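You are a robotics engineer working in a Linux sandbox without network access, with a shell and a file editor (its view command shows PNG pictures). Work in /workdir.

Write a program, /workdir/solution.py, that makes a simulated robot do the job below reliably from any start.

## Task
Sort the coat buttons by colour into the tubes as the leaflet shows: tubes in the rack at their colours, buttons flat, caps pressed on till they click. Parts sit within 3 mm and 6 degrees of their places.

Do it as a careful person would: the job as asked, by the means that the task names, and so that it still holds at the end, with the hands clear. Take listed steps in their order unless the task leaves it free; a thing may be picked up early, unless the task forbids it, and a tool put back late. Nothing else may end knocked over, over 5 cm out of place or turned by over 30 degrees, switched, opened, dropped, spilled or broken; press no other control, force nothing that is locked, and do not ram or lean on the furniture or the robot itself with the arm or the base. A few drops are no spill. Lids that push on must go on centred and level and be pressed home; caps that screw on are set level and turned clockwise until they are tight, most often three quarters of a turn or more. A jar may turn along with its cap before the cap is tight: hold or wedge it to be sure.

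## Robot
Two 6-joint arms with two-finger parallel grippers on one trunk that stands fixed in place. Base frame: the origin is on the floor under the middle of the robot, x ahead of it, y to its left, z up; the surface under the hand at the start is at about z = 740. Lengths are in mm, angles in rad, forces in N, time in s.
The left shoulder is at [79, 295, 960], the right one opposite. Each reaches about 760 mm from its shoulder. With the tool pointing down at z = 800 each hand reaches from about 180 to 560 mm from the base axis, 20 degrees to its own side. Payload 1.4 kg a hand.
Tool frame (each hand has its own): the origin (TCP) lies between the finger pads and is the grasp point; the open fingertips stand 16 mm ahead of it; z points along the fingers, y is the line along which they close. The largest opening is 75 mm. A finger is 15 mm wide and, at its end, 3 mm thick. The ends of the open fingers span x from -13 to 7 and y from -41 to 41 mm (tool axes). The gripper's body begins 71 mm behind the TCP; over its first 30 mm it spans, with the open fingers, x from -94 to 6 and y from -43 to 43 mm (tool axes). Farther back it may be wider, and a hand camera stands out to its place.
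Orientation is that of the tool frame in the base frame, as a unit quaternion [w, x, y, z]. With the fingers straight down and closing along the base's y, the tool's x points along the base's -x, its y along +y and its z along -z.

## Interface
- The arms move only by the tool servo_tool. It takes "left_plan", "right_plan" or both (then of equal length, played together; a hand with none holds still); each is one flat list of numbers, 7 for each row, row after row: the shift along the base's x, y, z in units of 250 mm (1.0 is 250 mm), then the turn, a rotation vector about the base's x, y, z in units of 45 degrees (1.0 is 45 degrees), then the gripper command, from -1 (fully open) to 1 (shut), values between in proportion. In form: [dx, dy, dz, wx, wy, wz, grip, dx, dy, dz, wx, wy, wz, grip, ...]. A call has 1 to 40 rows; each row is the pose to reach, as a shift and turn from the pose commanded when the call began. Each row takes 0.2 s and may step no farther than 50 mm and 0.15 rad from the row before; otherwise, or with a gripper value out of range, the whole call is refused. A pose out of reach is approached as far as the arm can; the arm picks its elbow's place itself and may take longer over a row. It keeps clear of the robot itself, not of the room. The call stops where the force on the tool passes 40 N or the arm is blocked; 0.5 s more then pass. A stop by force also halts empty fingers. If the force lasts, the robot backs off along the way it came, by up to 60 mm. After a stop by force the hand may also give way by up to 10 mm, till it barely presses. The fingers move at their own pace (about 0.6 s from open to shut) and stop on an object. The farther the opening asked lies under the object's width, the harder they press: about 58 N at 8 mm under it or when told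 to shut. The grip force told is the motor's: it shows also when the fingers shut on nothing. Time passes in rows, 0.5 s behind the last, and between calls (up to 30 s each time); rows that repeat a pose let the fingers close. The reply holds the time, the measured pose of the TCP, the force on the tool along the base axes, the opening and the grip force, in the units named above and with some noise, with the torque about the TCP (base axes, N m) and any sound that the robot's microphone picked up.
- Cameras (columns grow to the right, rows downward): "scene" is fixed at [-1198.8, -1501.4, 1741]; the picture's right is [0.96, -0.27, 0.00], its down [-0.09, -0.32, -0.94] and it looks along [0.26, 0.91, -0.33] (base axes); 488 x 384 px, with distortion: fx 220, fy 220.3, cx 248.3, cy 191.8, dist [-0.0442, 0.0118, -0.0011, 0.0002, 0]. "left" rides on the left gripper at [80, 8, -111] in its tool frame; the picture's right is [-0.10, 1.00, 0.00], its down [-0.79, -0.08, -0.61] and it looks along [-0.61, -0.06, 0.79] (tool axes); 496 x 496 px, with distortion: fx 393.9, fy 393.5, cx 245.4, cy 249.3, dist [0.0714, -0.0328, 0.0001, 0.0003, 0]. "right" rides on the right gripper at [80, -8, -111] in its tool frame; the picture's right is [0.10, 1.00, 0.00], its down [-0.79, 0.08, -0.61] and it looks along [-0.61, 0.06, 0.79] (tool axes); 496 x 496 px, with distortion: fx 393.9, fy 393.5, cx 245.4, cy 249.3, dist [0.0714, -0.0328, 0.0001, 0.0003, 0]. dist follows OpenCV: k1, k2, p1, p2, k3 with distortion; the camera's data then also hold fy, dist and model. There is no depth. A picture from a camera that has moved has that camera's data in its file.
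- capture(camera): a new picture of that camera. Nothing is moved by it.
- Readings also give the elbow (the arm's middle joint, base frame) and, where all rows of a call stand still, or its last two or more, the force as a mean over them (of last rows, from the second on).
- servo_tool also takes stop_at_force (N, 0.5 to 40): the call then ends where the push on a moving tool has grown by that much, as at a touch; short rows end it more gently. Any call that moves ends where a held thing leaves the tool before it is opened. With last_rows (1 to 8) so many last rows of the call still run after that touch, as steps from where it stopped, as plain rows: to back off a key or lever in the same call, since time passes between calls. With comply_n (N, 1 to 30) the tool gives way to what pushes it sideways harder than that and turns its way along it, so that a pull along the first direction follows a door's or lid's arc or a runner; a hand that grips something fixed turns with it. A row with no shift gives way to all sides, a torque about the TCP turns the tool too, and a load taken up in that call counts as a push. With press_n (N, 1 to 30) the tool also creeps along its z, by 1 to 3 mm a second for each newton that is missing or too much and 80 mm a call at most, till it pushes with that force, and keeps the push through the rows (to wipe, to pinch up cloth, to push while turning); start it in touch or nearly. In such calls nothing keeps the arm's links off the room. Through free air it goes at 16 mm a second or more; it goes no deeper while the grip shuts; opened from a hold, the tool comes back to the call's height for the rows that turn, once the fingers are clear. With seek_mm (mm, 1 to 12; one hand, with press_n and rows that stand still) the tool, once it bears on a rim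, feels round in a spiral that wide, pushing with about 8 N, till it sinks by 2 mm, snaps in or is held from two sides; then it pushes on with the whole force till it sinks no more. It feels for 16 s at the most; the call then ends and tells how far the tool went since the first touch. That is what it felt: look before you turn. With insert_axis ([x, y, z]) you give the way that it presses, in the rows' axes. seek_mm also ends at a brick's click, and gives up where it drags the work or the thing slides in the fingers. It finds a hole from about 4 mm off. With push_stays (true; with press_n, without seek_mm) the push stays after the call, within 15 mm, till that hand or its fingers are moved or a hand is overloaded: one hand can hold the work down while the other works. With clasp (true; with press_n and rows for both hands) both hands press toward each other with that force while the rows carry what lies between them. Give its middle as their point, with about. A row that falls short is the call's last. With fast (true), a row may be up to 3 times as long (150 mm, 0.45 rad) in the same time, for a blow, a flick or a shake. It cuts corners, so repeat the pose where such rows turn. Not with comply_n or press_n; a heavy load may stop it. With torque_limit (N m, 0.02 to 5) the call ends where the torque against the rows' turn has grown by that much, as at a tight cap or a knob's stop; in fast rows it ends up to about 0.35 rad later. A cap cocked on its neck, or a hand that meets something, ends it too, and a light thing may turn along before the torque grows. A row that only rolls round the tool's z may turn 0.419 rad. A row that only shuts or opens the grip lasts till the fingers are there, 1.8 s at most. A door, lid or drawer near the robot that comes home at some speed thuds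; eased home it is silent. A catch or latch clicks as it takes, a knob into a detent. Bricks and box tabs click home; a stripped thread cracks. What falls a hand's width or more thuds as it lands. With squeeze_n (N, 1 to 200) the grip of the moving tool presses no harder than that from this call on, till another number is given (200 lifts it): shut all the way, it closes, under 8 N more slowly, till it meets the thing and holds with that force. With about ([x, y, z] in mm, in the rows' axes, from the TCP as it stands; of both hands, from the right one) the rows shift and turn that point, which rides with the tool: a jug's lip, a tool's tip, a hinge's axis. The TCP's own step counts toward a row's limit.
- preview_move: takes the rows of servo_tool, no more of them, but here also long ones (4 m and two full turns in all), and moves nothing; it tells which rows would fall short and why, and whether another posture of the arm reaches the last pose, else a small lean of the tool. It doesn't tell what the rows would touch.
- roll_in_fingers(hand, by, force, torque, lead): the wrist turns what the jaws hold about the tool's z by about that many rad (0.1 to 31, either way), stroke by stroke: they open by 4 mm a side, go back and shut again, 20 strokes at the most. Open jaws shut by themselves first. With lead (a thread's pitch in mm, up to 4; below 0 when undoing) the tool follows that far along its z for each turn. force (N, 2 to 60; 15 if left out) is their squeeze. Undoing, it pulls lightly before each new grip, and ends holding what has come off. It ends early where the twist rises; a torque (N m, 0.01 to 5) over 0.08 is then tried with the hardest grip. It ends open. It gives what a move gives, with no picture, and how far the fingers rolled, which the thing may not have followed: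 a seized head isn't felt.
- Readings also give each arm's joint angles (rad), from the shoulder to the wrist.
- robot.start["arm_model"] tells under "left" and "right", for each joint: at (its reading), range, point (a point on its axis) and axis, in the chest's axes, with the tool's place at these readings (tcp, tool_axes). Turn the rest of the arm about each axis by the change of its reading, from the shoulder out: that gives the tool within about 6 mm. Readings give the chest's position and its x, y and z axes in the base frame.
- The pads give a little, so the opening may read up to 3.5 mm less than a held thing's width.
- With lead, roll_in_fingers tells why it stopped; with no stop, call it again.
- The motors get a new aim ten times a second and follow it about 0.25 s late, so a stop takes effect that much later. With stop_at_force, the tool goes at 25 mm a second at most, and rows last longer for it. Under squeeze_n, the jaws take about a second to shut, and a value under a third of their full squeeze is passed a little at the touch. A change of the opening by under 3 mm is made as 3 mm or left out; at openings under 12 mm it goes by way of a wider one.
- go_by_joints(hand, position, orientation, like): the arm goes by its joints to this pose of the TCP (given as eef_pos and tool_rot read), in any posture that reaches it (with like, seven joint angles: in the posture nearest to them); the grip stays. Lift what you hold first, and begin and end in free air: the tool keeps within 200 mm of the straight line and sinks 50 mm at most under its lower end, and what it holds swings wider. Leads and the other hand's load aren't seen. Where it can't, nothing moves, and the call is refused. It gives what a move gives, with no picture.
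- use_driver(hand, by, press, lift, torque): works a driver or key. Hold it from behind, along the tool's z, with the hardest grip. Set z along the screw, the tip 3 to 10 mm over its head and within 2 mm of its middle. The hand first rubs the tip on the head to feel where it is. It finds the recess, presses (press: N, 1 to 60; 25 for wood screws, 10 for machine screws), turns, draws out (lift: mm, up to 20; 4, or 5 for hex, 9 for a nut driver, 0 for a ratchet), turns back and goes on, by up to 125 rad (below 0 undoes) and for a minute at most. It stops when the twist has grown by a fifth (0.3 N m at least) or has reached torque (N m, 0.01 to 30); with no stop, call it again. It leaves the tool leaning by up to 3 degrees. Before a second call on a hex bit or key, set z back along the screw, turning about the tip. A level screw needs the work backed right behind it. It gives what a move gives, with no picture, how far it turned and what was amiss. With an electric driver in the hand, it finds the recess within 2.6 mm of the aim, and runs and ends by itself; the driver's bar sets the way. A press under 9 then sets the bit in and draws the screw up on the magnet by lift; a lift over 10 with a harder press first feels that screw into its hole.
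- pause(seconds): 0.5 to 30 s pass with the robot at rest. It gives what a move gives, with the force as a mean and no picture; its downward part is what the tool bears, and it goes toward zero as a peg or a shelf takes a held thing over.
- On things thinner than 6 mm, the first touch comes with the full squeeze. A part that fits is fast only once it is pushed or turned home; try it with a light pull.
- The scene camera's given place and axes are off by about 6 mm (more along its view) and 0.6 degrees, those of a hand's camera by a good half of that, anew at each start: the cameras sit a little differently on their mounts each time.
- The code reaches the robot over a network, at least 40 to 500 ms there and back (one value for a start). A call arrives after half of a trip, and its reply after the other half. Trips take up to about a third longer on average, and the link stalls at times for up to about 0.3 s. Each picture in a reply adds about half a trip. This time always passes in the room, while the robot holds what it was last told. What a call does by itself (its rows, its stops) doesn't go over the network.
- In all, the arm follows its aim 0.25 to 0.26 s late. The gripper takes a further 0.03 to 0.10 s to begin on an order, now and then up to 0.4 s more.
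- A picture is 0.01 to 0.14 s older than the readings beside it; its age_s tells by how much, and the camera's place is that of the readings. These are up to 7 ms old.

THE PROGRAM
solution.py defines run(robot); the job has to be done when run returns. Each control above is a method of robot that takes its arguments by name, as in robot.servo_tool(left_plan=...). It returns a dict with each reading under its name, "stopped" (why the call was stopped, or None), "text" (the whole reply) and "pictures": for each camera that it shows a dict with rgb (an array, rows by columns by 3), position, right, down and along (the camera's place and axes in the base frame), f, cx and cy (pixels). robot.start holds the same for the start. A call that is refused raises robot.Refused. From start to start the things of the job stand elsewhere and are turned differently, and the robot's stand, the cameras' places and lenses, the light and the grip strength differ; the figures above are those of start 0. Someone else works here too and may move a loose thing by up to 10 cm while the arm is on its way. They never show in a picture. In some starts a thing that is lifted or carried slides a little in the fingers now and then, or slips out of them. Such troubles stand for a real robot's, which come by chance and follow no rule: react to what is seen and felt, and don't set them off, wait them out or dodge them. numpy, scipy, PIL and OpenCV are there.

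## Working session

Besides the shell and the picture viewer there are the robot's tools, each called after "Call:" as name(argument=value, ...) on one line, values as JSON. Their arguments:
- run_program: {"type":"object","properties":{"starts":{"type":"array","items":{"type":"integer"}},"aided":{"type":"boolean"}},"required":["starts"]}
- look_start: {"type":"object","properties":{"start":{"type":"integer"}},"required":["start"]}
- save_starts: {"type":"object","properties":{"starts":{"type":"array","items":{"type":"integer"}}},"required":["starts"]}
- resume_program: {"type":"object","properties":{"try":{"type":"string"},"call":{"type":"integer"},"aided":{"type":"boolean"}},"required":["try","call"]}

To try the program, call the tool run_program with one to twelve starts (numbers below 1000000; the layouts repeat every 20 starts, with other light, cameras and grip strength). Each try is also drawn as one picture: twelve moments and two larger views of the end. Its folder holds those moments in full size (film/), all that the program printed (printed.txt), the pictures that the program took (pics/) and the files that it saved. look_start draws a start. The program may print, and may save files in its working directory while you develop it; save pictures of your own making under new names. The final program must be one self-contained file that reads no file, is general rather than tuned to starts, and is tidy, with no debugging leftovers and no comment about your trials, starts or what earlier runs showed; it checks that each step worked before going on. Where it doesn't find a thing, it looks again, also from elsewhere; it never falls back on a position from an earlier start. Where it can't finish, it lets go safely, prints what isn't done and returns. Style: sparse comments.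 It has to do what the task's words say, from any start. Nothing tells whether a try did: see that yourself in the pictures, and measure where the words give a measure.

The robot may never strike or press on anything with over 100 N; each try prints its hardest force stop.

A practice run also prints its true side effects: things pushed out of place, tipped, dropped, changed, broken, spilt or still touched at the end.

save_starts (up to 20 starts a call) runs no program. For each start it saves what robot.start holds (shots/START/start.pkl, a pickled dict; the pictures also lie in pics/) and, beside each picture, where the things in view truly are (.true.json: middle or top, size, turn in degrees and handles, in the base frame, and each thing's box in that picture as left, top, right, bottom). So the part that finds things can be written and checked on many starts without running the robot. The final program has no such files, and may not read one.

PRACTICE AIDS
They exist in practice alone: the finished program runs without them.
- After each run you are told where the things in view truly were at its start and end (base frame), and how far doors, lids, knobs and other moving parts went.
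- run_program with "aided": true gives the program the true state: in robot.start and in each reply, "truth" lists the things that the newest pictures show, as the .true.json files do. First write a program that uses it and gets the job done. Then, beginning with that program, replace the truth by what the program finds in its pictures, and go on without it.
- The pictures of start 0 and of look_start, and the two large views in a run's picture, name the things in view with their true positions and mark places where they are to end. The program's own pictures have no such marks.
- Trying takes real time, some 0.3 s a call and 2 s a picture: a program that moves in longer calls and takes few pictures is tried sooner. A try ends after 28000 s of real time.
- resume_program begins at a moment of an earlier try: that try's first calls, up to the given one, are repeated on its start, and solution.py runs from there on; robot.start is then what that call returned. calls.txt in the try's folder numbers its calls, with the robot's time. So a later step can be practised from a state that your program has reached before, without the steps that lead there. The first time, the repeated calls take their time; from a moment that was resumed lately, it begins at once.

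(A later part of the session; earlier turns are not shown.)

```bash
cd /workdir && cat src/e_job.py | head -420
```

```text
def grip_pose(t, heading, pitch):
    """The pose that has the fingers' ends about the point t, with their low corner at its height."""
    R = attitude(heading, pitch)
    p = t - R @ np.array([1.5 + 3 * np.clip(pitch / 0.35, -1, 1), 0, 16])
    return np.r_[p[:2], t[2] - min(CORNERS @ R[2])], R


class Job:
    # x, y to the hand's own side, z, heading and pitch of the poses from which the table is looked over
    SURVEY = [(250, 300, 985, 0, 0), (310, 250, 1020, 0, 0.15), (300, 350, 1020, 0, 0.13), (410, 300, 1020, 0, 0.2),
              (265, 240, 1000, -0.1, -0.15), (400, 190, 1020, -0.2, 0.2), (490, 260, 950, 0, 0.35),
              (265, 380, 1000, 0.2, -0.15), (420, 390, 1000, 0, 0.2), (490, 370, 950, 0.1, 0.35),
              (290, 110, 1000, -0.6, 0.05), (400, 70, 1000, -0.5, 0.2)]
    SWINGS = [0] + [side * 0.3 * k for k in range(1, 7) for side in (1, -1)]
    BACK, FORWARD = -0.28, 0.74  # pitches between which a lying tube is tipped past its balance
    PITCHES = sorted(np.arange(-8, 23) * 0.04, key=lambda pitch: max(pitch, -2.5 * pitch))

    def __init__(self, robot):
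        self.robot, self.calibration = robot, Calibration()
        self.hands = [Hand(robot, name, self.calibration) for name in ("left", "right")]
        self.loose = []
        self.in_rack = {}  # colour: how many buttons its tube holds
        self.capped, self.clicked = set(), set()
        self.failures = Counter()
        self.doubts = []

    # The rack

    def hole(self, colour, rack=None):
        t, R = rack or self.calibration.rack()
        return t + R @ HOLES[colour] - UP * HOLE_DEPTH

    def load_hulls(self, hand, view):
        p, R = view.tool
        return [hand.held.kind.hull(p + R @ hand.held.t, R @ hand.held.R)] if hand.held else []

    def see_rack(self, hand, view, widely=False, covered=()):
        """Find the rack in this view and learn from it; gives its pose as this view has it, or None."""
        t, R, H = self.calibration.predict(hand, view)
        hidden = self.load_hulls(hand, view)
        if widely:
            score, guess, yaw = search_rack(view)
            if score < 0.3:
                return None
            free = view.without(hidden, 5)
            fit = fit_rack_widely(view, guess, yaw, free)
        else:
            hidden += [CAP.hull(self.hole(c, (t, R)) + UP * z, R) for c in (*self.in_rack, *covered) for z in (12, 25)]
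            prior = H @ self.calibration.P @ H.T + spread(1.5, 1.5, 1, 0.006, 0.006, 0.008)
            free = view.without(hidden, 3)
            fit = Fit(view, rack_model, t, R, prior, start=10, free=free)
            if fit.share_outside_glare < 0.8:
                nudged = Fit(view, rack_model, t, R, prior + spread(8, 8, 3, 0.02, 0.02, 0.08), 14, free)
                if nudged.share_outside_glare > max(0.75, fit.share_outside_glare + 0.1) and nudged.share > fit.share:
                    fit = nudged
                    self.calibration.loosen_rack()
                    dbg('print', text='  rack nudged')  #dbg
        dbg('rack', count=fit.count, share=fit.share, dt=fit.t - t, dr=np.degrees(rotvec(fit.R @ R.T)))  #dbg
        clear = fit.count >= 40 and fit.share > (0.42 if widely else 0.3) and fit.share_outside_glare > 0.65
        if not (clear and labels_agree(view, fit.t, fit.R, free)):
            return None
        if widely and not (self.calibration.has_rack() and norm(fit.t - t) < 45 and not hand.calibrated):
            self.calibration.forget_rack(fit.t, yaw_of(fit.R))
        self.calibration.update(hand, view, fit)
        p, Q = view.p, view.R
        hand.place_view(view)
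        return view.p + view.R @ Q.T @ (fit.t - p), view.R @ Q.T @ fit.R

    def view_from(self, hand, target, distance, pitch, swing=0.0):
        for more in np.arange(0, 0.7, 0.06):
            p, R = hand.viewpoint(target, distance, pitch + more, swing)
            if hand.posture(p, R) is not None:
                self.travel(hand, p, R)
                return hand.look()
        return None

    def look_over(self, hand, x, y, z, heading, pitch):
        """A view from high up; y and the heading count toward the hand's own side."""
        p, R = np.array([x, hand.side * y, z], float), attitude(hand.side * heading, pitch)
        for _ in range(12):
            if hand.posture(p, R, elbow=0.3) is not None:
                break
            p = p - rot(UP * hand.bearing(p)) @ [6, 0, 6]
        self.travel(hand, p, R)
        view = hand.look()
        view.free = view.without(self.load_hulls(hand, view), 5)
        if not hand.calibrated:
            hand.tints.append(table_white(view))
            hand.white = np.median(hand.tints, 0)
            view.balance(hand.white)
        return view

    def find_rack(self, hand):
        for x, y, swing in ((335, 85, 0), (270, 130, 0.7), (400, 110, -0.7), (300, 0, 0)):
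            view = self.look_over(hand, x, y, 1025, -0.66, 0.19)
            score, t, _ = search_rack(view)
            if score < 0.25 and self.calibration.has_rack():
                view = self.view_from(hand, self.calibration.rack()[0], 300, 0, swing)
            elif score < 0.5 or not hand.calibrated:
                view = score > 0.2 and self.view_from(hand, t, 300, 0, swing)
            if view and (self.see_rack(hand, view, widely=True) or hand.calibrated and self.see_rack(hand, view)):
                return
        raise Trouble("the rack is not to be seen")

    def calibrate(self, hand):
        for pose in self.SURVEY:
            if not hand.mount_shift.any():
                hand.find_fingertips(self.look_over(hand, *pose))
        self.find_rack(hand)
        for distance, pitch, swing in ((250, 0.5, 0), (240, 0.15, 0.7), (240, 0.15, -0.7), (190, 0.3, 0)):
            view = self.view_from(hand, self.calibration.rack()[0], distance, pitch, swing)
            if view and not self.see_rack(hand, view):
                self.find_rack(hand)
        hand.calibrated = True

    # Moving about

    def lowest(self, hand, p, R):
        """Height of the lowest point of the hand and its load in this pose."""
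        return p[2] + min(*CORNERS @ R[2], hand.focus() @ R[2])

    def raised(self, hand, p, R):
        """The pose lifted to the carrying height, and drawn in where the arm is too short for that."""
        p = p + UP * max(0, CARRY_Z - self.lowest(hand, p, R))
        for _ in range(10):
            if hand.solve(p, R, hand.guess(p)) is not None:
                break
            p = p - rot(UP * hand.bearing(p)) @ [4, 0, 0]
        return p, R

    def check(self, hand, stopped):
        if hand.held and hand.width < 0.72 * hand.span:
            hand.send([hand.aim] * 3)
            part, hand.span = hand.held, hand.width
            dbg('slip', hand=hand)  #dbg
            if part.kind is BUTTON and hand.width > BUTTON.height / 2.5:
                part.t = hand.gripped - 16 * part.R[:, 2]
                raise Trouble(f"the {part} has turned on its edge in the fingers")
            hand.held = None
            if part.kind is not BUTTON:  # the fingers may have caught it by its rim where it landed
                hand.release(2 * part.kind.radius + 12)
            raise Trouble(f"the {part} slipped out of the fingers")
        if stopped:
            raise Trouble(f"the {hand.name} arm was stopped: {stopped}")

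    def go(self, hand, p, R):
        self.check(hand, hand.move(p, R))

    def step(self, hand, p, R, stride=8.0):
        self.check(hand, hand.step(p, R, stride))

    def lift(self, hand):
        p, R = hand.forward(hand.q_goal)[:2]
        if self.lowest(hand, p, R) < CARRY_Z - 8:
            p, R = self.raised(hand, p, R)
            stopped = hand.move(p, R)
            if stopped == "out of reach":
                stopped = hand.move(p - rot(UP * hand.bearing(p)) @ [30, 0, 0], R)
            self.check(hand, stopped)
        if hand.aim_age > 120:
            hand.renew_aim()

    def make_way_for(self, hand):
        other = self.hands[1 - hand.index]
        if not other.parked:
            self.park(other)

    def travel(self, hand, p, R):
        """Go to a pose, crossing the table high enough to clear all that stands on it."""
        self.make_way_for(hand)
        hand.parked = False
        self.lift(hand)
        self.go(hand, *self.raised(hand, p, R))
        if self.lowest(hand, p, R) < CARRY_Z - 1:
            self.step(hand, p, R, stride=20.0)

    def park(self, hand):
        self.lift(hand)
        self.go(hand, np.array([200.0, hand.side * 450, 985]), attitude(hand.side * 0.8, 0))
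        hand.parked = True

    def come_down(self, hand, p, R, within, height):
        """Near a pose from above, staying the higher the farther off it the hand is; tells whether it got there."""
        path = []  #dbg
        for _ in range(16):
            miss = hand.miss(p, R)
            path.append((norm(miss[:2]), miss[2], hand.bearing_down()))  #dbg
            if (norm(miss[:2]) < within and abs(miss[2]) < height) or hand.touch() > 4.5:
                break
            above = max(0.45 * (miss[2] - 4), min(norm(miss[:2]) - 2 * within, 8), 0)
            self.step(hand, p + UP * above, R)
        dbg('path', name='down', path=path)  #dbg
        miss = hand.miss(p, R)
        return norm(miss[:2]) < 1.5 * within and abs(miss[2]) < 1.6 * height

    def come_to_rest(self, hand, p, R, within, height):
        """Come down to a pose, and anew if the joints creep off it afterwards."""
        for _ in range(3):
            if not self.come_down(hand, p, R, within, height):
                return False
            before = hand.miss(p, R)  #dbg
            self.check(hand, hand.send([hand.aim] * 3))
            dbg('print', text=f'  rest {before @ rot(UP * heading_of(R))} {hand.miss(p, R) @ rot(UP * heading_of(R))}')  #dbg
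            if abs(hand.miss(p, R)[2]) < 1.4 * height:
                return True
        return self.come_down(hand, p, R, within, height)

    def sink(self, hand, p, R, depth, within, newtons):
        """Step down the upright line through p, to this depth or until the hand bears on something."""
        heights = []
        path = []  #dbg
        for _ in range(30):
            miss = hand.miss(p, R)
            off, height = norm(miss[:2]), miss[2]
            heights.append(height)
            path.append((*(miss @ rot(UP * heading_of(R))), hand.bearing_down()))  #dbg
            stalled = len(heights) > 2 and heights[-3] - height < 0.9
            if height < -depth or (height < 0 and off > within + 2) or (stalled and hand.touch() > newtons):
                break
            centred = height < 0 or off < within + 0.25 * height
            self.step(hand, p + UP * (height - 2 if centred else max(height, 2.5)), R)
            if hand.miss(p, R)[2] < height - 1.5:
                hand.drags.append(hand.bearing_down())
        dbg('path', name='sink', path=path)  #dbg
        return hand.miss(p, R)

    # Loose parts

    def to_do(self, kind):
        if kind is BUTTON:
            return sum(BUTTON_COUNT.values()) - sum(self.in_rack.values())
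        return len(COLOURS) - len(self.in_rack if kind is TUBE else self.capped)

    def over_rack(self, t, margin):
        origin, R = self.calibration.rack()
        return (np.abs((t - origin) @ R)[:2] < np.array(RACK_HALF) + margin).all()

    def in_reach(self, t):
        return any(norm((t - hand.chain.shoulder)[:2]) < 630 for hand in self.hands)

    def note_sighting(self, part):
        known = next((old for old in self.loose if old.kind is part.kind and old.may_be(part.colour)
                      and norm((old.t - part.t)[:2]) < 14), None)
        if known is None:
            self.loose.append(part)
            return
        known.sightings += part.sightings
        known.t = known.t + (part.t - known.t) * part.sightings / known.sightings
        if part.colour == "yellow":
            known.colour = "yellow"

    def survey(self, hand, kinds, wanted):
        """Look over one side of the table, until all that is left to do has been seen from two viewpoints."""
        for x, y, z, heading, pitch in self.SURVEY:
            seen = [part for part in self.loose if part.sightings > 1]
            counts = Counter(part.kind for part in seen)
            if any(map(wanted, seen)) and all(counts[kind] >= self.to_do(kind) for kind in kinds):
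                break
            view = self.look_over(hand, x, y, z, heading, pitch)
            middle = view.p + rot(UP * hand.side * heading) @ [220, 0, 0]
            for kind in kinds:
                for part in find_parts(view, kind, middle, 230, [TRAY_Z]):
                    if self.in_reach(part.t) and not self.over_rack(part.t, 5):
                        self.note_sighting(part)
        dbg('print', text='loose ' + ', '.join(f'{p.colour[:2]}{p.kind.name[0]}{p.sightings} {p.t[0]:.0f} {p.t[1]:.0f}' for p in self.loose if p.kind in kinds))  #dbg

    def survey_rack(self, kind):
        """Look for parts that have fallen on to the rack, or into an empty hole."""
        bases = [RACK_Z, RACK_Z - HOLE_DEPTH] if kind is TUBE else [RACK_Z]
        for colour in COLOURS:
            for attempt in (1, 2):
                view, rack = self.inspect(self.easiest(self.hole(colour))[0], colour, attempt)
                for part in find_parts(view, kind, self.hole(colour), 58, bases) if rack else []:
                    apart = all(norm((part.t - self.hole(c))[:2]) > kind.radius + 15 for c in self.in_rack)
                    dbg('print', text=f'  stray {part} {part.t} {apart}')  #dbg
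                    if apart and self.over_rack(part.t, 0):
                        self.note_sighting(part)

    def candidates(self, kind, colour):
        """Loose parts that may be the one wanted, the likeliest first; the table is looked over when none is left."""
        def wanted(part):
            return part.kind is kind and part.may_be(colour)

        def listed(sightings):
            while True:
                parts = [part for part in self.loose if wanted(part) and part.sightings >= sightings]
                if not parts:
                    return
                yield min(parts, key=lambda part: (part.sightings < 2, part.colour != colour))

        yield from listed(2)
        kinds = (BUTTON,) if kind is BUTTON else (TUBE, CAP)
        for part in self.loose:
            part.sightings *= part.kind not in kinds
        for hand in self.hands[::1 if kind is BUTTON else -1]:
            self.survey(hand, kinds, wanted)
            yield from listed(1)
        self.survey_rack(kind)
        yield from listed(1)

    def free_spot(self, legs, height=0, elbow=None):
        """A bare place on the table that each of these hands reaches with one of its pitches, or None."""
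        hand = legs[0][0]
        for x, y, heading in ((290, 60, -0.5), (350, 120, -0.5), (270, 160, -0.6), (380, 20, -0.5)):
            view = self.look_over(hand, x, y, 1010, heading, 0.1)
            spots = [t for t, room in plain_table(view, np.array([400.0, 0]))
                     if room > 38 and t[0] > 255 and not self.over_rack(t, 45)]
            dbg('spots', spots=spots)  #dbg
            spots.sort(key=lambda t: max(norm(t - h.chain.shoulder) for h, *_ in legs))
            for t in spots[::len(spots) // 25 + 1]:
                if all(any(any(self.approaches(h, t + UP * height, pitch, elbow)) for pitch in pitches)
                       for h, *pitches in legs):
                    return t
        return None

    # Taking a part

    def camera_clears(self, hand, p, R, t):
        """Whether the camera stays above the rack and the loose parts, and sees the point t past the stand."""
        eye = p + R @ hand.told_mount[0]
        tops = [part.t[2] + part.kind.height for part in self.loose if norm((part.t - eye)[:2]) < 55]
        in_sight = (t[0] - 22 - eye[0]) * (eye[2] - STAND_Z) > (STAND_X - eye[0]) * (eye[2] - t[2]) or eye[0] > STAND_X
        return in_sight and eye[2] - 35 > max(tops + [RACK_Z + 33 if self.over_rack(eye, 30) else TRAY_Z + 8])

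    def fingers_clear(self, p, R, width):
        """Whether the fingers, open so wide, stay off the tubes in the rack."""
        shares = np.linspace(0, 1, 8)[:, None, None, None]
        points = np.vstack([(hull + shares * (hull[:, None] - hull)).reshape(-1, 3) for hull in finger_hulls(width)])
        points = points @ R.T + p
        low = points[points[:, 2] < RACK_Z + 34]
        return all((np.hypot(*(low - self.hole(c))[:, :2].T) > CAP.radius - 1).all() for c in self.in_rack)

    def approaches(self, hand, t, pitch, elbow=None, below=8.0, swings=SWINGS):
        """Headings in which the fingers can come down to the point t, each with its postures high and low."""
        elbow = elbow or 1.05 - 0.7 * max(pitch, 0)
        for swing in swings:
            heading = hand.bearing(t) + swing
            p, R = grip_pose(t, heading, pitch)
            low = hand.posture(p - UP * below, R, elbow + 0.3 * min(1.5, abs(swing)))
            high = None if low is None else hand.posture(p + UP * (CARRY_Z + 10 - t[2]), R, elbow - 0.25)
            if high is not None and self.camera_clears(hand, p, R, t):
                yield heading, high, low

    def heading_to(self, hand, t, pitch, fits=lambda heading: True, **options):
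        for heading, high, low in self.approaches(hand, t, pitch, **options):
            if fits(heading):
                self.make_way_for(hand)
                if hand.can_follow([high, low]):
                    return heading
        return None

    def nearest_first(self, t):
        return sorted(self.hands, key=lambda hand: norm(t - hand.chain.shoulder))

    def easiest(self, t):
        """The hand that reaches the point t with the least lean of the fingers, and that pitch."""
        hands = self.nearest_first(t)
        return next(((hand, pitch) for pitch in self.PITCHES for hand in hands if any(self.approaches(hand, t, pitch))),
                    (hands[0], self.PITCHES[-1]))

    def plan(self, part, goal):
        """The hand, the heading and the least pitch with which a part can be taken and set down level; or None."""
        def room_for_fingers(heading):
            across = attitude(heading, 0)[:, 1] * (part.kind.radius + 8)
            others = [other for other in self.loose if other.sightings > 1
                      and norm((other.t - part.t)[:2]) > other.kind.radius + part.kind.radius - 6]
            return (all(abs(np.sin(heading - blocked)) > 0.5 for blocked in part.blocked)
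                    and all(norm((finger - other.t)[:2]) > other.kind.radius + 8
                            for finger in (part.t + across, part.t - across) for other in others)
                    and self.fingers_clear(*grip_pose(start, heading, pitch), 2 * part.kind.radius + 12))

        start, end = (t + UP * part.kind.grip_height for t in (part.t, goal))
        for pitch in self.PITCHES:
            for hand in self.nearest_first(part.t):
                if all(any(self.approaches(hand, t, pitch)) for t in (start, end)):
                    heading = self.heading_to(hand, start, pitch, room_for_fingers)
                    if heading is not None and self.heading_to(hand, end, pitch) is not None:
                        return hand, heading, pitch
        return None

    def see_again(self, hand, part):
        """Renew a part's place from a close picture and tell its colour; one that is gone is forgotten."""
        view = hand.look()
        if part.kind is BUTTON:
            t = locate_button(view, part.t, np.eye(3), reach=(20, 20))
            colour = None if t is None else colour_of(view, BUTTON, t) or part.colour
        elif part.kind is FALLEN:
            fit = max((fit_fallen_tube(view, part.t + rolled * part.R[:, 1], yaw_of(part.R) + np.array([0, -0.3, 0.3]))
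                       for rolled in (0, -14, 14, -28, 28)), key=lambda fit: fit.count)
            dbg('print', text=f'  fallen share {fit.share:.2f} yaw {np.degrees(yaw_of(fit.R)):.0f}')  #dbg
            t, part.R, colour = fit.t, fit.R, part.colour if fit.share > 0.55 else None
        elif part.base > RACK_Z + 10:
            fit = fit_cocked_cap(view, part.t)
            dbg('print', text=f'  cocked share {fit.share:.2f} lean {np.degrees(np.arccos(fit.R[2, 2])):.0f}')  #dbg
            t, colour = fit.t, part.colour if fit.share > 0.55 else None
        else:
            found = find_parts(view, part.kind, part.t, 22, part.base + np.arange(-9, 10, 3), play=3.0)
            t, colour = (found[0].t, found[0].colour) if found else (None, None)
        dbg('print', text=f'  see {part} ' + (f'{colour} {t - part.t} z {t[2]:.1f}' if colour else 'GONE'))  #dbg
        if colour:
            part.t = t
        else:
            self.loose.remove(part)
        return colour

    def feel_floor(self, hand, part, p, R):
        """Touch down beside a button, as pictures don't tell its height finely enough; tells whether that worked."""
        for _ in range(3):
            self.come_down(hand, p + UP * 7, R, within=1.8, height=2.0)
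            self.sink(hand, p, R, depth=11, within=2.0, newtons=2.0)
            if hand.touch() > 2.0:
                break
        floor, push = self.lowest(hand, *hand.pose()), hand.touch()
        dbg('print', text=f'  floor {floor - part.t[2]:.1f}')  #dbg
        if abs(floor - part.base) > 10:
            return False
        # Fingers that shut too high ride over the button, so further tries go lower.
        part.t[2] = floor - 0.5 * (self.failures[self.put_button, part.colour] % 4)
```

```bash
cd /workdir && sed -n 420,934p src/e_job.py
```

```text
        part.t[2] = floor - 0.5 * (self.failures[self.put_button, part.colour] % 4)
        seen = self.see_again(hand, part)
        # Under the touch the arm gives a little more than it reads.
        part.t += push * rot(UP * heading_of(R)) @ [1.2 * np.sin(pitch_of(R)), 0, 0.2]
        hand.relax()
        return bool(seen)

    def lies_well(self, hand, button, tolerance):
        """Whether a gripped button has its widest ring on the pads, and its foot clear of the fingers' ends."""
        p, R = hand.pose()
        t = locate_button(hand.look(), button.t, np.eye(3), reach=(8, 8))
        button.t = button.t if t is None else t
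        x, _, z = (button.t + UP * 3.2 - p) @ R - TIP
        clearance = self.lowest(hand, p, R) - button.t[2]
        dbg('print', text=f'  lies x {x:.1f} z {z:.1f} clearance {clearance:.1f}')  #dbg
        return -9 < x < tolerance and z < tolerance and clearance > 1.1 - tolerance

    def grip(self, hand, part, heading, pitch):
        """Shut the fingers on a part, and anew if they hold it poorly; tells whether they have it."""
        kind = part.kind
        for attempt in range(4):
            p, R = grip_pose(part.t + UP * kind.grip_height, heading, pitch)
            if not self.come_to_rest(hand, p, R, within=1.8, height=0.7 if kind is BUTTON else 1.5):
                break
            hand.jaws(0, rows=6, squeeze_n=kind.squeeze)
            dbg('print', text=f'  grip miss {hand.miss(p, R) @ rot(UP * heading)} width {hand.width}')  #dbg
            spans = -6.5 < hand.width - 2 * kind.radius < 1.5
            if spans and (kind is not BUTTON or self.lies_well(hand, part, 0.2 + 0.25 * attempt)):
                return True
            hand.jaws(2 * kind.radius + 12)
            if not spans:
                break
        return False

    def take(self, part, colour, hand, heading, pitch):
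        """Grip a part, if a close look shows it there and of this colour; tells whether it did."""
        def pose(height):
            return grip_pose(part.t + UP * height, heading, pitch)

        kind = part.kind
        dbg('print', text=f'pick {part} {hand.name} pitch {np.degrees(pitch):.0f} swing {heading - hand.bearing(part.t):.1f}')  #dbg
        self.lift(hand)
        hand.set_jaws(2 * kind.radius + 12)
        part.sightings = 0  # should the arm be stopped on its way, the part is not tried again unseen
        self.travel(hand, *pose(max(50, kind.height + 30)))
        part.sightings = 2
        part.colour, part.sure = self.see_again(hand, part), True
        if part.colour != colour or (kind is FALLEN and abs(np.sin(yaw_of(part.R) - heading)) > 0.25):
            return False
        self.come_down(hand, *pose(max(15, kind.height + 7)), within=2.5, height=3.5)
        if not self.see_again(hand, part):
            return False
        height_known = kind is not BUTTON or self.feel_floor(hand, part, *pose(0))
        if not (height_known and self.grip(hand, part, heading, pitch)):
            hand.relax()
            part.blocked = part.blocked[-1:] + [heading]
            raise Trouble(f"the fingers did not get hold of the {part}")
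        self.loose.remove(part)
        p, R = hand.pose()
        hand.gripped, hand.span, hand.source = (part.t - p) @ R * [1, 0, 1], hand.width, part.t
        hand.held = Part(kind, colour, hand.gripped, R.T @ rot(UP * heading))
        return True

    def pick(self, kind, colour, goal):
        """Take a part. One that would need the fingers to lean far is handed on by way of the table."""
        for part in self.candidates(kind, colour):
            plan = self.plan(part, goal)
            pitch = plan[2] if plan else np.inf
            legs = pitch > 0.5 and [self.easiest(t + UP * kind.grip_height) for t in (part.t, goal)]
            needed = max(least for _, least in legs) if legs else np.inf
            if pitch > 0.1 + needed:
                spot = self.free_spot([(hand, *np.unique(np.linspace(least, needed, 3))) for hand, least in legs])
                relay = spot is not None and self.plan(part, spot)
                dbg('print', text=f'relay {np.degrees(pitch):.0f} {spot}')  #dbg
                if relay and relay[2] < pitch - 0.1:
                    if not self.take(part, colour, *relay):
                        continue
                    part = self.put_down(relay[0], spot)
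                    plan = self.plan(part, goal)
            if plan is None:
                dbg('print', text=f'no plan {part} {part.t}')  #dbg
                self.loose.remove(part)
            elif self.take(part, colour, *plan):
                return plan[0]
        if kind is TUBE and any(self.stand_up(tube) for tube in islice(self.fallen_tubes(colour), 3)):
            raise Trouble(f"the {colour} tube had fallen over")
        raise Trouble(f"no loose {colour} {kind.name} is to be seen within reach")

    # Setting a part down

    def see_held_button(self, hand, view):
        """Note how far a button has rolled along the fingers' ends; its height in them is known from the touch."""
        held, (p, R) = hand.held, view.tool
        t = locate_button(view, p + R @ hand.gripped, R @ held.R, reach=(9, 1))
        if t is not None:
            held.t = (t - p) @ R
            colour = colour_of(view, BUTTON, t, R @ held.R)
            if colour and not held.may_be(colour):
                held.colour = colour
                raise Trouble(f"the fingers took a {colour} button that lay under the one wanted")
        dbg('print', text=f'  held {(held.t - hand.gripped) @ held.R}')  #dbg

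    def see_held(self, hand, view):
        """Note where a tube or cap is in the fingers; it may have slid or turned."""
        held, (p, R) = hand.held, view.tool
        axes, pads = np.kron(np.eye(2), R @ held.R), np.array([3.0, 0, 13])

        def fit(slide, turn, sigmas, start):
            turned = rot([0, turn, 0])
            t = p + R @ (pads + turned @ (hand.gripped - pads)) - UP * slide
            return Fit(view, held.kind.edges, t,
                       R @ turned @ held.R, axes @ spread(*sigmas) @ axes.T, start, faint=0.55)

        best = fit(0, 0, (1.2, 0.5, 1.2, 0.01, 0.012, 0.01), 3.5)
        dbg('print', text=f'  held {((best.t - p) @ R - hand.gripped) @ held.R} tilt {np.degrees(best.x[3:] @ R)[1]:.1f} share {best.share:.2f} seen {best.seen:.2f} w {hand.width}')  #dbg
        if best.share < 0.75:
            moved = max((fit(slide, turn, (3, 0.7, 3, 0.03, 0.15, 0.01), 7)
                         for slide in (0, 4) for turn in (0, -0.2, 0.2)), key=lambda f: f.count)
            dbg('print', text=f'  wide {((moved.t - p) @ R - hand.gripped) @ held.R} tilt {np.degrees(rotvec(R.T @ moved.R @ held.R.T))} share {moved.share:.2f} n {best.count} {moved.count}')  #dbg
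            if moved.count > 1.3 * best.count and moved.share > 0.6:
                best, hand.gripped, held.R = moved, (moved.t - p) @ R, R.T @ moved.R
        if best.share > 0.5:
            held.t = (best.t - p) @ R

    def see_tube(self, hand, view, colour, rack):
        prior, free = spread(0.7, 0.7, 0.4, 0.015, 0.015, 0.001), view.without(self.load_hulls(hand, view), 2)
        return Fit(view, seated_tube_edges, self.hole(colour, rack), rack[1], prior, start=2.5, free=free)

    def level_pitch(self, hand):
        up = hand.held.R[:, 2]
        return np.arctan2(-up[0], -up[2])

    def aim(self, hand, colour):
        """Look at the load and its place; gives the middle of the hole's or tube's mouth, or None."""
        view = hand.look()
        rack = self.see_rack(hand, view)
        if rack is None:
            return None
        (self.see_held_button if hand.held.kind is BUTTON else self.see_held)(hand, view)
        mouth = self.hole(colour, rack) + UP * HOLE_DEPTH
        if hand.held.kind is not TUBE:
            fit = self.see_tube(hand, view, colour, rack)
            dbg('print', text=f'  tube {fit.x[:3] @ rot(UP * heading_of(view.tool[1]))} tilt {np.degrees(fit.x[3:5])} share {fit.share:.2f} seen {fit.seen:.2f}') if fit.share < 0.75 or norm(fit.x[:2]) > 1 else None  #dbg
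            mouth = fit.t + fit.R[:, 2] * TUBE.height
        dbg('aim', rel=view.tool[0] + view.tool[1] @ hand.held.t - mouth, heading=heading_of(view.tool[1]), pitch=pitch_of(view.tool[1]), kind=hand.held.kind.name, colour=colour, hole=self.hole(colour), truth=REC.truth)  #dbg
        dbg('print', text=f'  aim off {(view.tool[0] + view.tool[1] @ hand.held.t - mouth) @ rot(UP * heading_of(view.tool[1]))}')  #dbg
        return mouth

    def bring(self, hand, colour):
        """Carry the load to just above its place; gives the mouth's middle and the attitude that has the load level."""
        swings = self.SWINGS
        for _ in range(4):
            top, pitch = self.hole(colour) + UP * TUBE.height, self.level_pitch(hand)
            self.lift(hand)
            heading = self.heading_to(hand, top - UP * 14 * (hand.held.kind is TUBE), pitch, elbow=0.4, swings=swings)
            if heading is None:
                raise Trouble(f"the {hand.held} can't be set down level as it is held")
            R = attitude(heading, pitch)
            self.travel(hand, top + UP * 25 - R @ hand.held.t, R)
            mouth = self.aim(hand, colour)
            if mouth is not None and abs(self.level_pitch(hand) - pitch) < hand.held.kind.tilt:
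                self.come_down(hand, mouth + UP * 8 - R @ hand.held.t, R, within=2.0, height=3.0)
                mouth = self.aim(hand, colour)
            if mouth is None:
                self.find_rack(hand)
                swings = swings[3:] + swings[:3]  # glare differs with the heading
            elif abs(self.level_pitch(hand) - pitch) < hand.held.kind.tilt:
                return mouth, R
        raise Trouble(f"the place for the {hand.held} is not to be seen")

    def fit_in(self, hand, colour, depth, least, within):
        """Lower the load into or over its place, until a picture shows it at least so deep and so near the middle."""
        mouth = None
        # Leaning fingers that come to rest on a tube's rim slide ahead on it.
        drift = np.clip(5 * (self.level_pitch(hand) - 0.27), 0, 1.2) * (hand.held.kind is BUTTON)
        for attempt in range(7):
            if mouth is None:
                mouth, R = self.bring(hand, colour)
            ahead = rot(UP * heading_of(R))[:, 0]
            self.sink(hand, mouth - drift * ahead - R @ hand.held.t, R, depth, within=0.7, newtons=1.5 + 0.3 * attempt)
            hand.relax()
            mouth = self.aim(hand, colour)
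            if mouth is None or abs(self.level_pitch(hand) - pitch_of(R)) > hand.held.kind.tilt:
                mouth = None
                continue
            p = mouth - R @ hand.held.t
            miss = hand.miss(p, R)
            if -miss[2] > least and norm(miss[:2]) < np.clip(0.9 - 0.55 * miss[2], 0.9, within) + 0.1 * attempt:
                return
            dbg('print', text='  NOT IN')  #dbg
            drift = np.clip(drift + 0.3 * np.clip(miss @ ahead, -2, 2), -1.2, 2)
            for _ in range(4):
                if hand.miss(p, R)[2] < 3:
                    self.step(hand, p + miss * [1, 1, 0] + UP * 5, R)
        raise Trouble(f"the {hand.held} does not go into its place")

    def let_go(self, hand):
        """Open the fingers and draw them up."""
        part, hand.held = hand.held, None
        hand.jaws(2 * part.kind.radius + 12)
        self.lift(hand)

    def set_down(self, hand, spot, R):
        """Lower the load on to the table in this attitude and let go; gives where its foot came to be."""
        p = spot - R @ hand.held.t
        self.travel(hand, p + UP * 35, R)
        self.come_down(hand, p + UP * 10, R, within=4.0, height=4.0)
        miss = self.sink(hand, p, R, depth=12, within=5.0, newtons=2.0)
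        hand.relax()
        if hand.span < 2 * BUTTON.height:  # a button held on its edge would stay so: push it over
            hand.jaws(20)
            self.step(hand, hand.pose()[0] + 20 * R[:, 1] - 2 * UP, R)
            miss += 17 * R[:, 1]
        self.let_go(hand)
        return spot + miss * [1, 1, 0]

    def attitude_near(self, hand, t, pitch, **options):
        """An attitude in which the fingers can come down to the point t, with about this pitch."""
        self.lift(hand)
        for other in sorted([pitch] + self.PITCHES, key=lambda other: abs(other - pitch)):
            heading = self.heading_to(hand, t, other, **options)
            if heading is not None:
                return attitude(heading, other)
        raise Trouble(f"a place is out of the {hand.name} hand's reach")

    def put_down(self, hand, spot, swings=SWINGS):
        """Stand the load on the table, as level as the arm allows; gives it as a loose part."""
        held, pitch = hand.held, self.level_pitch(hand)
        R = self.attitude_near(hand, spot + UP * held.kind.grip_height, pitch, elbow=0.35, swings=swings)
        part = Part(held.kind, held.colour, self.set_down(hand, spot, R), rot(UP * yaw_of(R @ held.R)))
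        part.sure, part.sightings = True, 2
        self.loose.insert(0, part)
        return part

    # A tube that has fallen over

    def fallen_tubes(self, colour):
        for hand in self.hands[::-1]:
            for x, y, z, heading, pitch in self.SURVEY:
                view = self.look_over(hand, x, y, z, heading, pitch)
                upright = [part.t for part in self.loose if part.kind is TUBE and part.sightings > 1]
                for tube in find_fallen_tubes(view, colour, view.p + rot(UP * hand.side * heading) @ [220, 0, 0], 230):
                    if not self.over_rack(tube.t, 5) and all(norm((tube.t - t)[:2]) > 20 for t in upright):
                        yield tube

    def plan_fallen(self, tube):
        """A grip across the tube: with the fingers leaning back and its mouth ahead if it can be, else any."""
        middle = tube.t + UP * FALLEN.grip_height
        for pitch, turn in [(self.BACK, 0)] + [(pitch, turn) for pitch in self.PITCHES for turn in (0, np.pi)]:
            for hand in self.nearest_first(middle):
                swing = wrap(yaw_of(tube.R) + turn - hand.bearing(middle))
                heading = self.heading_to(hand, middle, pitch, elbow=0.5, swings=[swing]) if abs(swing) < 2 else None
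                if heading is not None:
                    return hand, heading, pitch
        return None

    def stand_up(self, tube):
        """Tip a fallen tube on to its foot by swinging the fingers forward; if need be, move and turn it first."""
        self.loose = [part for part in self.loose if part.kind is not FALLEN] + [tube]
        for _ in range(5):
            plan = tube in self.loose and self.plan_fallen(tube)
            if not plan:
                break
            hand, heading, pitch = plan
            spot = self.free_spot([(hand, self.BACK), (hand, self.FORWARD)], height=15, elbow=0.5)
            spot = tube.t if spot is None else spot
            dbg('print', text=f'stand up {tube.t} yaw {np.degrees(yaw_of(tube.R)):.0f} spot {spot}')  #dbg
            if not self.take(tube, tube.colour, *plan):
                continue
            self.lift(hand)
            turn = np.pi * (np.cos(yaw_of(tube.R) - heading) < 0)
            hand.held.R = hand.held.R @ rot(UP * turn)
            heading = self.heading_to(hand, spot + UP * 15, self.FORWARD, elbow=0.35)
            if not turn and pitch <= self.BACK and heading is not None:
                hand.held.t = hand.held.t - hand.held.R[:, 0] * TUBE.height / 2
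                self.set_down(hand, spot, attitude(heading, self.FORWARD))
                return True
            ways = self.approaches(hand, spot + UP * FALLEN.grip_height, self.BACK, elbow=0.55)
            swings = [wrap(way[0] + turn - hand.bearing(spot)) for way in ways]
            tube = self.put_down(hand, spot, [swing for swing in swings if abs(swing) < 1.9] + self.SWINGS[::-1])
        return False

    # The steps

    def inspect(self, hand, colour, attempt):
        """A view of a tube's place and the rack's pose in it: from where the hand is, then from elsewhere."""
        if attempt:
            view = self.view_from(hand, self.hole(colour) + UP * 20, 190, 0.4, swing=0.5 * (-1) ** attempt)
        else:
            view = hand.look()
        rack = view and self.see_rack(hand, view, covered=[colour])
        if view and not rack:
            self.find_rack(hand)
        return view, rack

    def is_seated(self, hand, colour, attempts):
        """Whether a tube stands upright in this hole; one that leans there is pulled upright first."""
        for attempt in attempts:
            view, rack = self.inspect(hand, colour, attempt)
            if rack:
                dbg('print', text=f'  check share {self.see_tube(hand, view, colour, rack).share:.2f}')  #dbg
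                dbg('truth', near=self.hole(colour))  #dbg
                if self.see_tube(hand, view, colour, rack).share > 0.58:
                    return True
                tube = fit_leaning_tube(view, self.hole(colour, rack))
                offset = tube.t - self.hole(colour, rack) + (tube.R[:, 2] - UP) * TUBE.height
                dbg('print', text=f'  lean {np.degrees(np.arccos(tube.R[2, 2])):.0f} share {tube.share:.2f} offset {offset}')  #dbg
                if tube.share > 0.55 and attempt != attempts[-1]:
                    self.stir(hand, colour, 5.5, offset)
        return False

    def put_tube(self, colour):
        again = (self.put_tube, colour) in self.failures  # a tube that was lost may have fallen into its hole
        if not (again and self.is_seated(self.easiest(self.hole(colour))[0], colour, range(1, 5))):
            hand = self.pick(TUBE, colour, self.hole(colour))
            self.fit_in(hand, colour, depth=8, least=5, within=2.0)
            self.let_go(hand)
            if not self.is_seated(hand, colour, range(3)):
                raise Trouble(f"the {colour} tube does not stand in its hole")
        self.in_rack[colour] = 0

    def has_landed(self, hand, colour, attempts):
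        """Whether one more button lies flat in a tube, by the height at which holes show; None if that is unclear."""
        before = self.in_rack[colour]
        for attempt in attempts:
            view, rack = self.inspect(hand, colour, attempt)
            if rack:
                floor = self.see_tube(hand, view, colour, rack).t + UP * TUBE_FLOOR
                old = find_holes(view, floor + UP * BUTTON.height * (before - 1))[0] if before else 0
                new = find_holes(view, floor + UP * BUTTON.height * before)[0]
                dbg('print', text=f'  count {before + 1} {np.array([old, new]) * 100} attempt {attempt}')  #dbg
                dbg('truth', near=self.hole(colour))  #dbg
                if new > max(0.09, old * (1.2 if attempt else 0.7)):
                    return True
                if attempt and old > max(0.12, 1.5 * new):
                    return False
        return None

    def stir(self, hand, colour, reach, offset=np.zeros(3)):
        """Put the shut fingertips into a tube's mouth, which may be off its place, and move them round that place.

        That rights a leaning tube, and makes a button that stands on its edge fall flat.
        """
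        top, middle = self.hole(colour) + UP * TUBE.height, np.array([-2.5, 0, 5.5])
        R = self.attitude_near(hand, top - UP * 10, 0.3, elbow=0.55)
        self.travel(hand, top + UP * 35 - R @ middle, R)
        _, rack = self.inspect(hand, colour, 0)
        if not rack:
            return
        p = self.hole(colour, rack) + UP * TUBE.height - R @ middle
        hand.jaws(0, rows=5, squeeze_n=20)
        self.come_down(hand, p + offset + UP * (14 + 0.5 * norm(offset)), R, within=1.5, height=2.5)
        miss = self.sink(hand, p + offset, R, depth=0, within=1.5, newtons=1.5)
        for ahead, aside in ((0, 0), (0, 1.4), (1, 0), (0, -1.4), (-1, 0), (0, 0)):
            shift = rot(UP * heading_of(R)) @ [reach * ahead, reach * aside, max(0, miss[2] - 1)]
            for _ in range(3):
                if norm(hand.miss(p + shift, R)) > 1.2:
                    self.step(hand, p + shift, R)
            dbg('print', text=f'  stir {hand.miss(p, R) @ rot(UP * heading_of(R))} touch {hand.touch():.1f}')  #dbg
        hand.relax()
        self.lift(hand)
        hand.jaws(40)

    def put_button(self, colour):
        hand = self.pick(BUTTON, colour, self.hole(colour) + UP * TUBE.height)
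        fitted = self.attempt(self.fit_in, hand, colour, depth=4, least=-1.5, within=1.7)
        over_tube = norm((hand.pose()[0] - self.hole(colour))[:2]) < 30
        if fitted:
            self.let_go(hand)
        landed = not hand.held and self.has_landed(hand, colour, range(0 if fitted else 1, 4))
        for reach in (4.0, 5.0, 5.5):
            if landed is None and over_tube:
                self.attempt(self.stir, hand, colour, reach)
                landed = self.has_landed(hand, colour, range(1, 4))
        if landed is None and fitted:
            self.doubts.append(f"a {colour} button was not seen lying flat in its tube")
        elif not landed:
            raise Trouble(f"the {colour} button is not in its tube")
        self.in_rack[colour] += 1

    def see_cap(self, hand, colour, attempt):
        """The middle of the foot of a cap that sits level on this tube, or None; a cocked one counts as loose."""
        view, rack = self.inspect(hand, colour, attempt)
        if not rack:
            return None
        seat = self.hole(colour, rack) + UP * CAP_SEAT
        fit = Fit(view, CAP.edges, seat, np.eye(3), spread(1.5, 1.5, 1.5, 0.06, 0.06, 0.001), start=5, faint=0.55)
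        dbg('print', text=f'  cap {fit.x[:3]} tilt {np.degrees(fit.x[3:5])} share {fit.share:.2f}')  #dbg
        if fit.share > 0.5 and norm(fit.x[:3]) < 2.8 and norm(fit.x[3:5]) < 0.07:
            return fit.t
        fit = fit_cocked_cap(view, seat + 3 * UP)
        dbg('print', text=f'  cocked share {fit.share:.2f} lean {np.degrees(np.arccos(fit.R[2, 2])):.0f} {fit.t - seat}')  #dbg
        if fit.share > 0.55:
            self.note_sighting(Part(CAP, colour, fit.t, sightings=2))
        return None

    def put_cap(self, colour):
        attempts = (1, 2) if (self.put_cap, colour) in self.failures else ()  # a lost cap may have landed there
        if all(self.see_cap(self.easiest(self.hole(colour))[0], colour, attempt) is None for attempt in attempts):
            hand = self.pick(CAP, colour, self.hole(colour) + UP * CAP_SEAT)
            hand.heard = ""
            self.fit_in(hand, colour, depth=6, least=3.5, within=4.0)
            self.let_go(hand)
            if "snap" in hand.heard:
                self.clicked.add(colour)
        self.capped.add(colour)

    def press_approach(self, top):
        for pitch in np.arange(0.16, 0.9, 0.04):
            for hand in self.nearest_first(top):
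                for heading, high, low in self.approaches(hand, top, pitch, elbow=0.55, below=0):
                    self.make_way_for(hand)
                    push = rot(UP * heading) @ [min(0.3, 1.5 * (pitch - 0.16)), 0, -1]
                    if hand.can_follow([high, low, low + hand.yielding(low, 30 * push)]):
                        return hand, attitude(heading, pitch), push
        raise Trouble("a cap is out of reach")

    def press_cap(self, colour):
        hand, R, push = self.press_approach(self.hole(colour) + UP * (CAP_SEAT + CAP.height))
        dbg('print', text=f'press {colour} {hand.name} pitch {np.degrees(pitch_of(R)):.0f}')  #dbg
        hand.set_jaws(60)
        self.travel(hand, self.hole(colour) + UP * (TUBE.height + 35) - R @ TIP, R)
        foot = self.see_cap(hand, colour, 0)
        if foot is None:
            self.capped.remove(colour)
            raise Trouble(f"the {colour} cap is not seen level on its tube")
        p = foot + UP * CAP.height - R @ TIP
        hand.jaws(0, rows=5, squeeze_n=20)
        self.come_down(hand, p + UP * 6, R, within=2.0, height=3.0)
        miss = self.sink(hand, p, R, depth=5, within=2.0, newtons=2.0)
        if abs(miss[2]) > 5 or norm(miss[:2]) > 4:
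            hand.relax()
            raise Trouble(f"the {colour} cap was not felt at its place")
        q, start, hand.heard = hand.q, hand.pose()[0], ""
        for newtons in range(8, min(38, 31 + 2 * self.failures[self.press_cap, colour]), 2):
            stopped = hand.drive([q + hand.yielding(q, newtons * push)], stride=10.0)
            ahead, aside, _ = (hand.pose()[0] - start) @ rot(UP * heading_of(R))
            dbg('print', text=f'    {newtons} {ahead:.1f} {aside:.1f} {_:.1f} F {hand.force @ rot(UP * heading_of(R))}')  #dbg
            if stopped or "snap" in hand.heard or not -9 < ahead < 3.5 or abs(aside) > 3.5:
                break
        hand.q_goal = q
        hand.drive([q], stride=15.0)
        self.lift(hand)
        if "snap" not in hand.heard:
            raise Trouble(f"the {colour} cap did not click")
        self.clicked.add(colour)

    def open_steps(self, patience):
        """What is still to do, in the leaflet's order; a step is listed once the steps it needs are done."""
        tubes = [(self.put_tube, c) for c in COLOURS if c not in self.in_rack]
        buttons = [(self.put_button, c) for c in COLOURS if self.in_rack.get(c, 9) < BUTTON_COUNT[c]]
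        caps = [(self.press_cap if c in self.capped else self.put_cap, c) for c in COLOURS
                if self.in_rack.get(c, 0) >= BUTTON_COUNT[c] and c not in self.clicked]
        return [step for step in tubes + buttons + caps if self.failures[step] < patience]

    def put_aside(self, hand):
        spot = self.free_spot([(hand, max(0, self.level_pitch(hand)))])
        self.put_down(hand, hand.source if spot is None else spot)

    def lower_in_place(self, hand):
        hand.relax()
        p, R = hand.pose()
        self.sink(hand, p, R, depth=60, within=8.0, newtons=2.0)
        self.sink(hand, hand.pose()[0], R, depth=60, within=8.0, newtons=2.0)

    def empty_hands(self):
        """Put what is held on a bare spot, else back where it was taken, else on whatever is below it."""
        for hand in self.hands:
            for way, *arguments in ((self.put_aside,), (self.put_down, hand.source), (self.lower_in_place,)):
                if hand.held:
                    self.attempt(way, hand, *arguments)
            if hand.held:
                self.let_go(hand)

    def attempt(self, step, *arguments, **options):
        """Tells whether the step went through."""
        try:
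            step(*arguments, **options)
            return True
        except (Trouble, self.robot.Refused) as trouble:
            print(f"Trouble: {trouble}")
            return False

    def prepare(self):
        for hand in self.hands:
            if not hand.calibrated:
                self.calibrate(hand)

    def take_step(self, step, colour):
        self.empty_hands()
        step(colour)

    def withdraw(self):
        self.travel(self.hands[0], np.array([300.0, 130, 1000]), attitude(-0.6, 0.15))

    def report(self):
        missing = [f"the {c} tube is not in the rack" for c in COLOURS if c not in self.in_rack]
        missing += [f"the {c} tube has {self.in_rack.get(c, 0)} of its {n} buttons" for c, n in BUTTON_COUNT.items()
                    if self.in_rack.get(c, 0) != n]
        missing += [f"the {c} cap has not clicked" for c in COLOURS if c not in self.clicked]
        print("Not done: " + "; ".join(missing + self.doubts) if missing or self.doubts else "Done.")

    def run(self):
        ready = any(self.attempt(self.prepare) for _ in range(3))
        for patience in (8, 10):
            while ready and self.open_steps(patience):
                step = self.open_steps(patience)[0]
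                self.failures[step] = 0 if self.attempt(self.take_step, *step) else self.failures[step] + 1
        self.attempt(self.empty_hands)
        self.attempt(self.withdraw)
        self.report()


def run(robot):
    Job(robot).run()
```

```bash
cd /workdir; cat dev/mk.sh; cat dev/final.py; ls dev | head -100; ls | head -30
```

```text
#!/bin/bash
cd /workdir; cat src/a_geom.py src/b_view.py src/c_*.py src/d_hand.py src/e_job.py "$@" dev/hook.py > solution.py; python3 -m py_compile solution.py; date
import re,ast,sys,collections
src='\n'.join(open(f'/workdir/src/{f}.py').read().strip('\n')+'\n\n' for f in ('a_geom','b_view','c_parts','d_hand','e_job'))
src='\n'.join(l for l in src.split('\n') if not l.rstrip().endswith('#dbg')).rstrip('\n')+'\n'
src=re.sub(r'\n{4,}','\n\n\n',src)
assert 'dbg' not in src and 'REC.' not in src
tree=ast.parse(src)
words=collections.Counter(re.findall(r'\w+',src))
names=set()
for n in ast.walk(tree):
    if isinstance(n,(ast.FunctionDef,ast.ClassDef)): names.add(n.name)
    if isinstance(n,ast.Name) and isinstance(n.ctx,ast.Store): names.add(n.id)
loads={n.attr for n in ast.walk(tree) if isinstance(n,ast.Attribute) and isinstance(n.ctx,ast.Load)}
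print('once:',[n for n in names if words[n]==1])
print('attrs never read:',{n.attr for n in ast.walk(tree) if isinstance(n,ast.Attribute) and isinstance(n.ctx,ast.Store)}-loads)
for f in ast.walk(tree):
    if isinstance(f,ast.FunctionDef):
        st={n.id for n in ast.walk(f) if isinstance(n,ast.Name) and isinstance(n.ctx,ast.Store)}|{a.arg for a in f.args.args}
        ld={n.id for n in ast.walk(f) if isinstance(n,ast.Name) and isinstance(n.ctx,ast.Load)}
        if st-ld-{'_','self'}: print('unused in',f.name,st-ld-{'_','self'})
print('lines',src.count('\n'),'long',[i+1 for i,l in enumerate(src.split('\n')) if len(l)>120])
open(sys.argv[1] if len(sys.argv)>1 else '/workdir/solution.py','w').write(src)
after.py
aimerr.py
aimerr2.py
b1.py
b_bias.py
b_cap.py
b_probe.py
b_seat.py
b_stir.py
b_stray.py
base.py
bundle.py
calls.py
cam.py
cands.pkl
clr.py
counts.py
drops.pkl
drops.py
drops2.py
e1.py
e10.py
e11.py
e2.py
e3.py
e4.py
e5.py
e6.py
e7.py
e8.py
e9.py
ends.py
final.py
final_046.py
final_055.py
final_059.py
final_063.py
final_try.py
fits.pkl
flips.py
flips2.py
fr.py
fr2.py
full.py
grips.py
held.pkl
hook.py
jl.pkl
jl.py
jl2.py
kin.py
lay.py
lay2.py
lean.pkl
lib.py
light.py
m0.png
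m1.png
m2.png
mk.sh
mkheld.py
mkleads.py
mkres.py
mont.py
nohold.pkl
nohold.py
notin.py
p0.png
pics.py
plan.py
plot.py
reach.py
replay.py
rows.pkl
rows0.pkl
rows1.pkl
show.py
sinks.py
slides.py
slips.py
src_018
src_020
src_022
src_025
src_028
src_029
src_032
src_042
src_043
src_046
src_055
src_055b
src_058
src_059
src_063
stall.py
sub.py
sum.py
sv
sv.py
__pycache__
dev
pics
runs
shots
solution.py
src
start0
```

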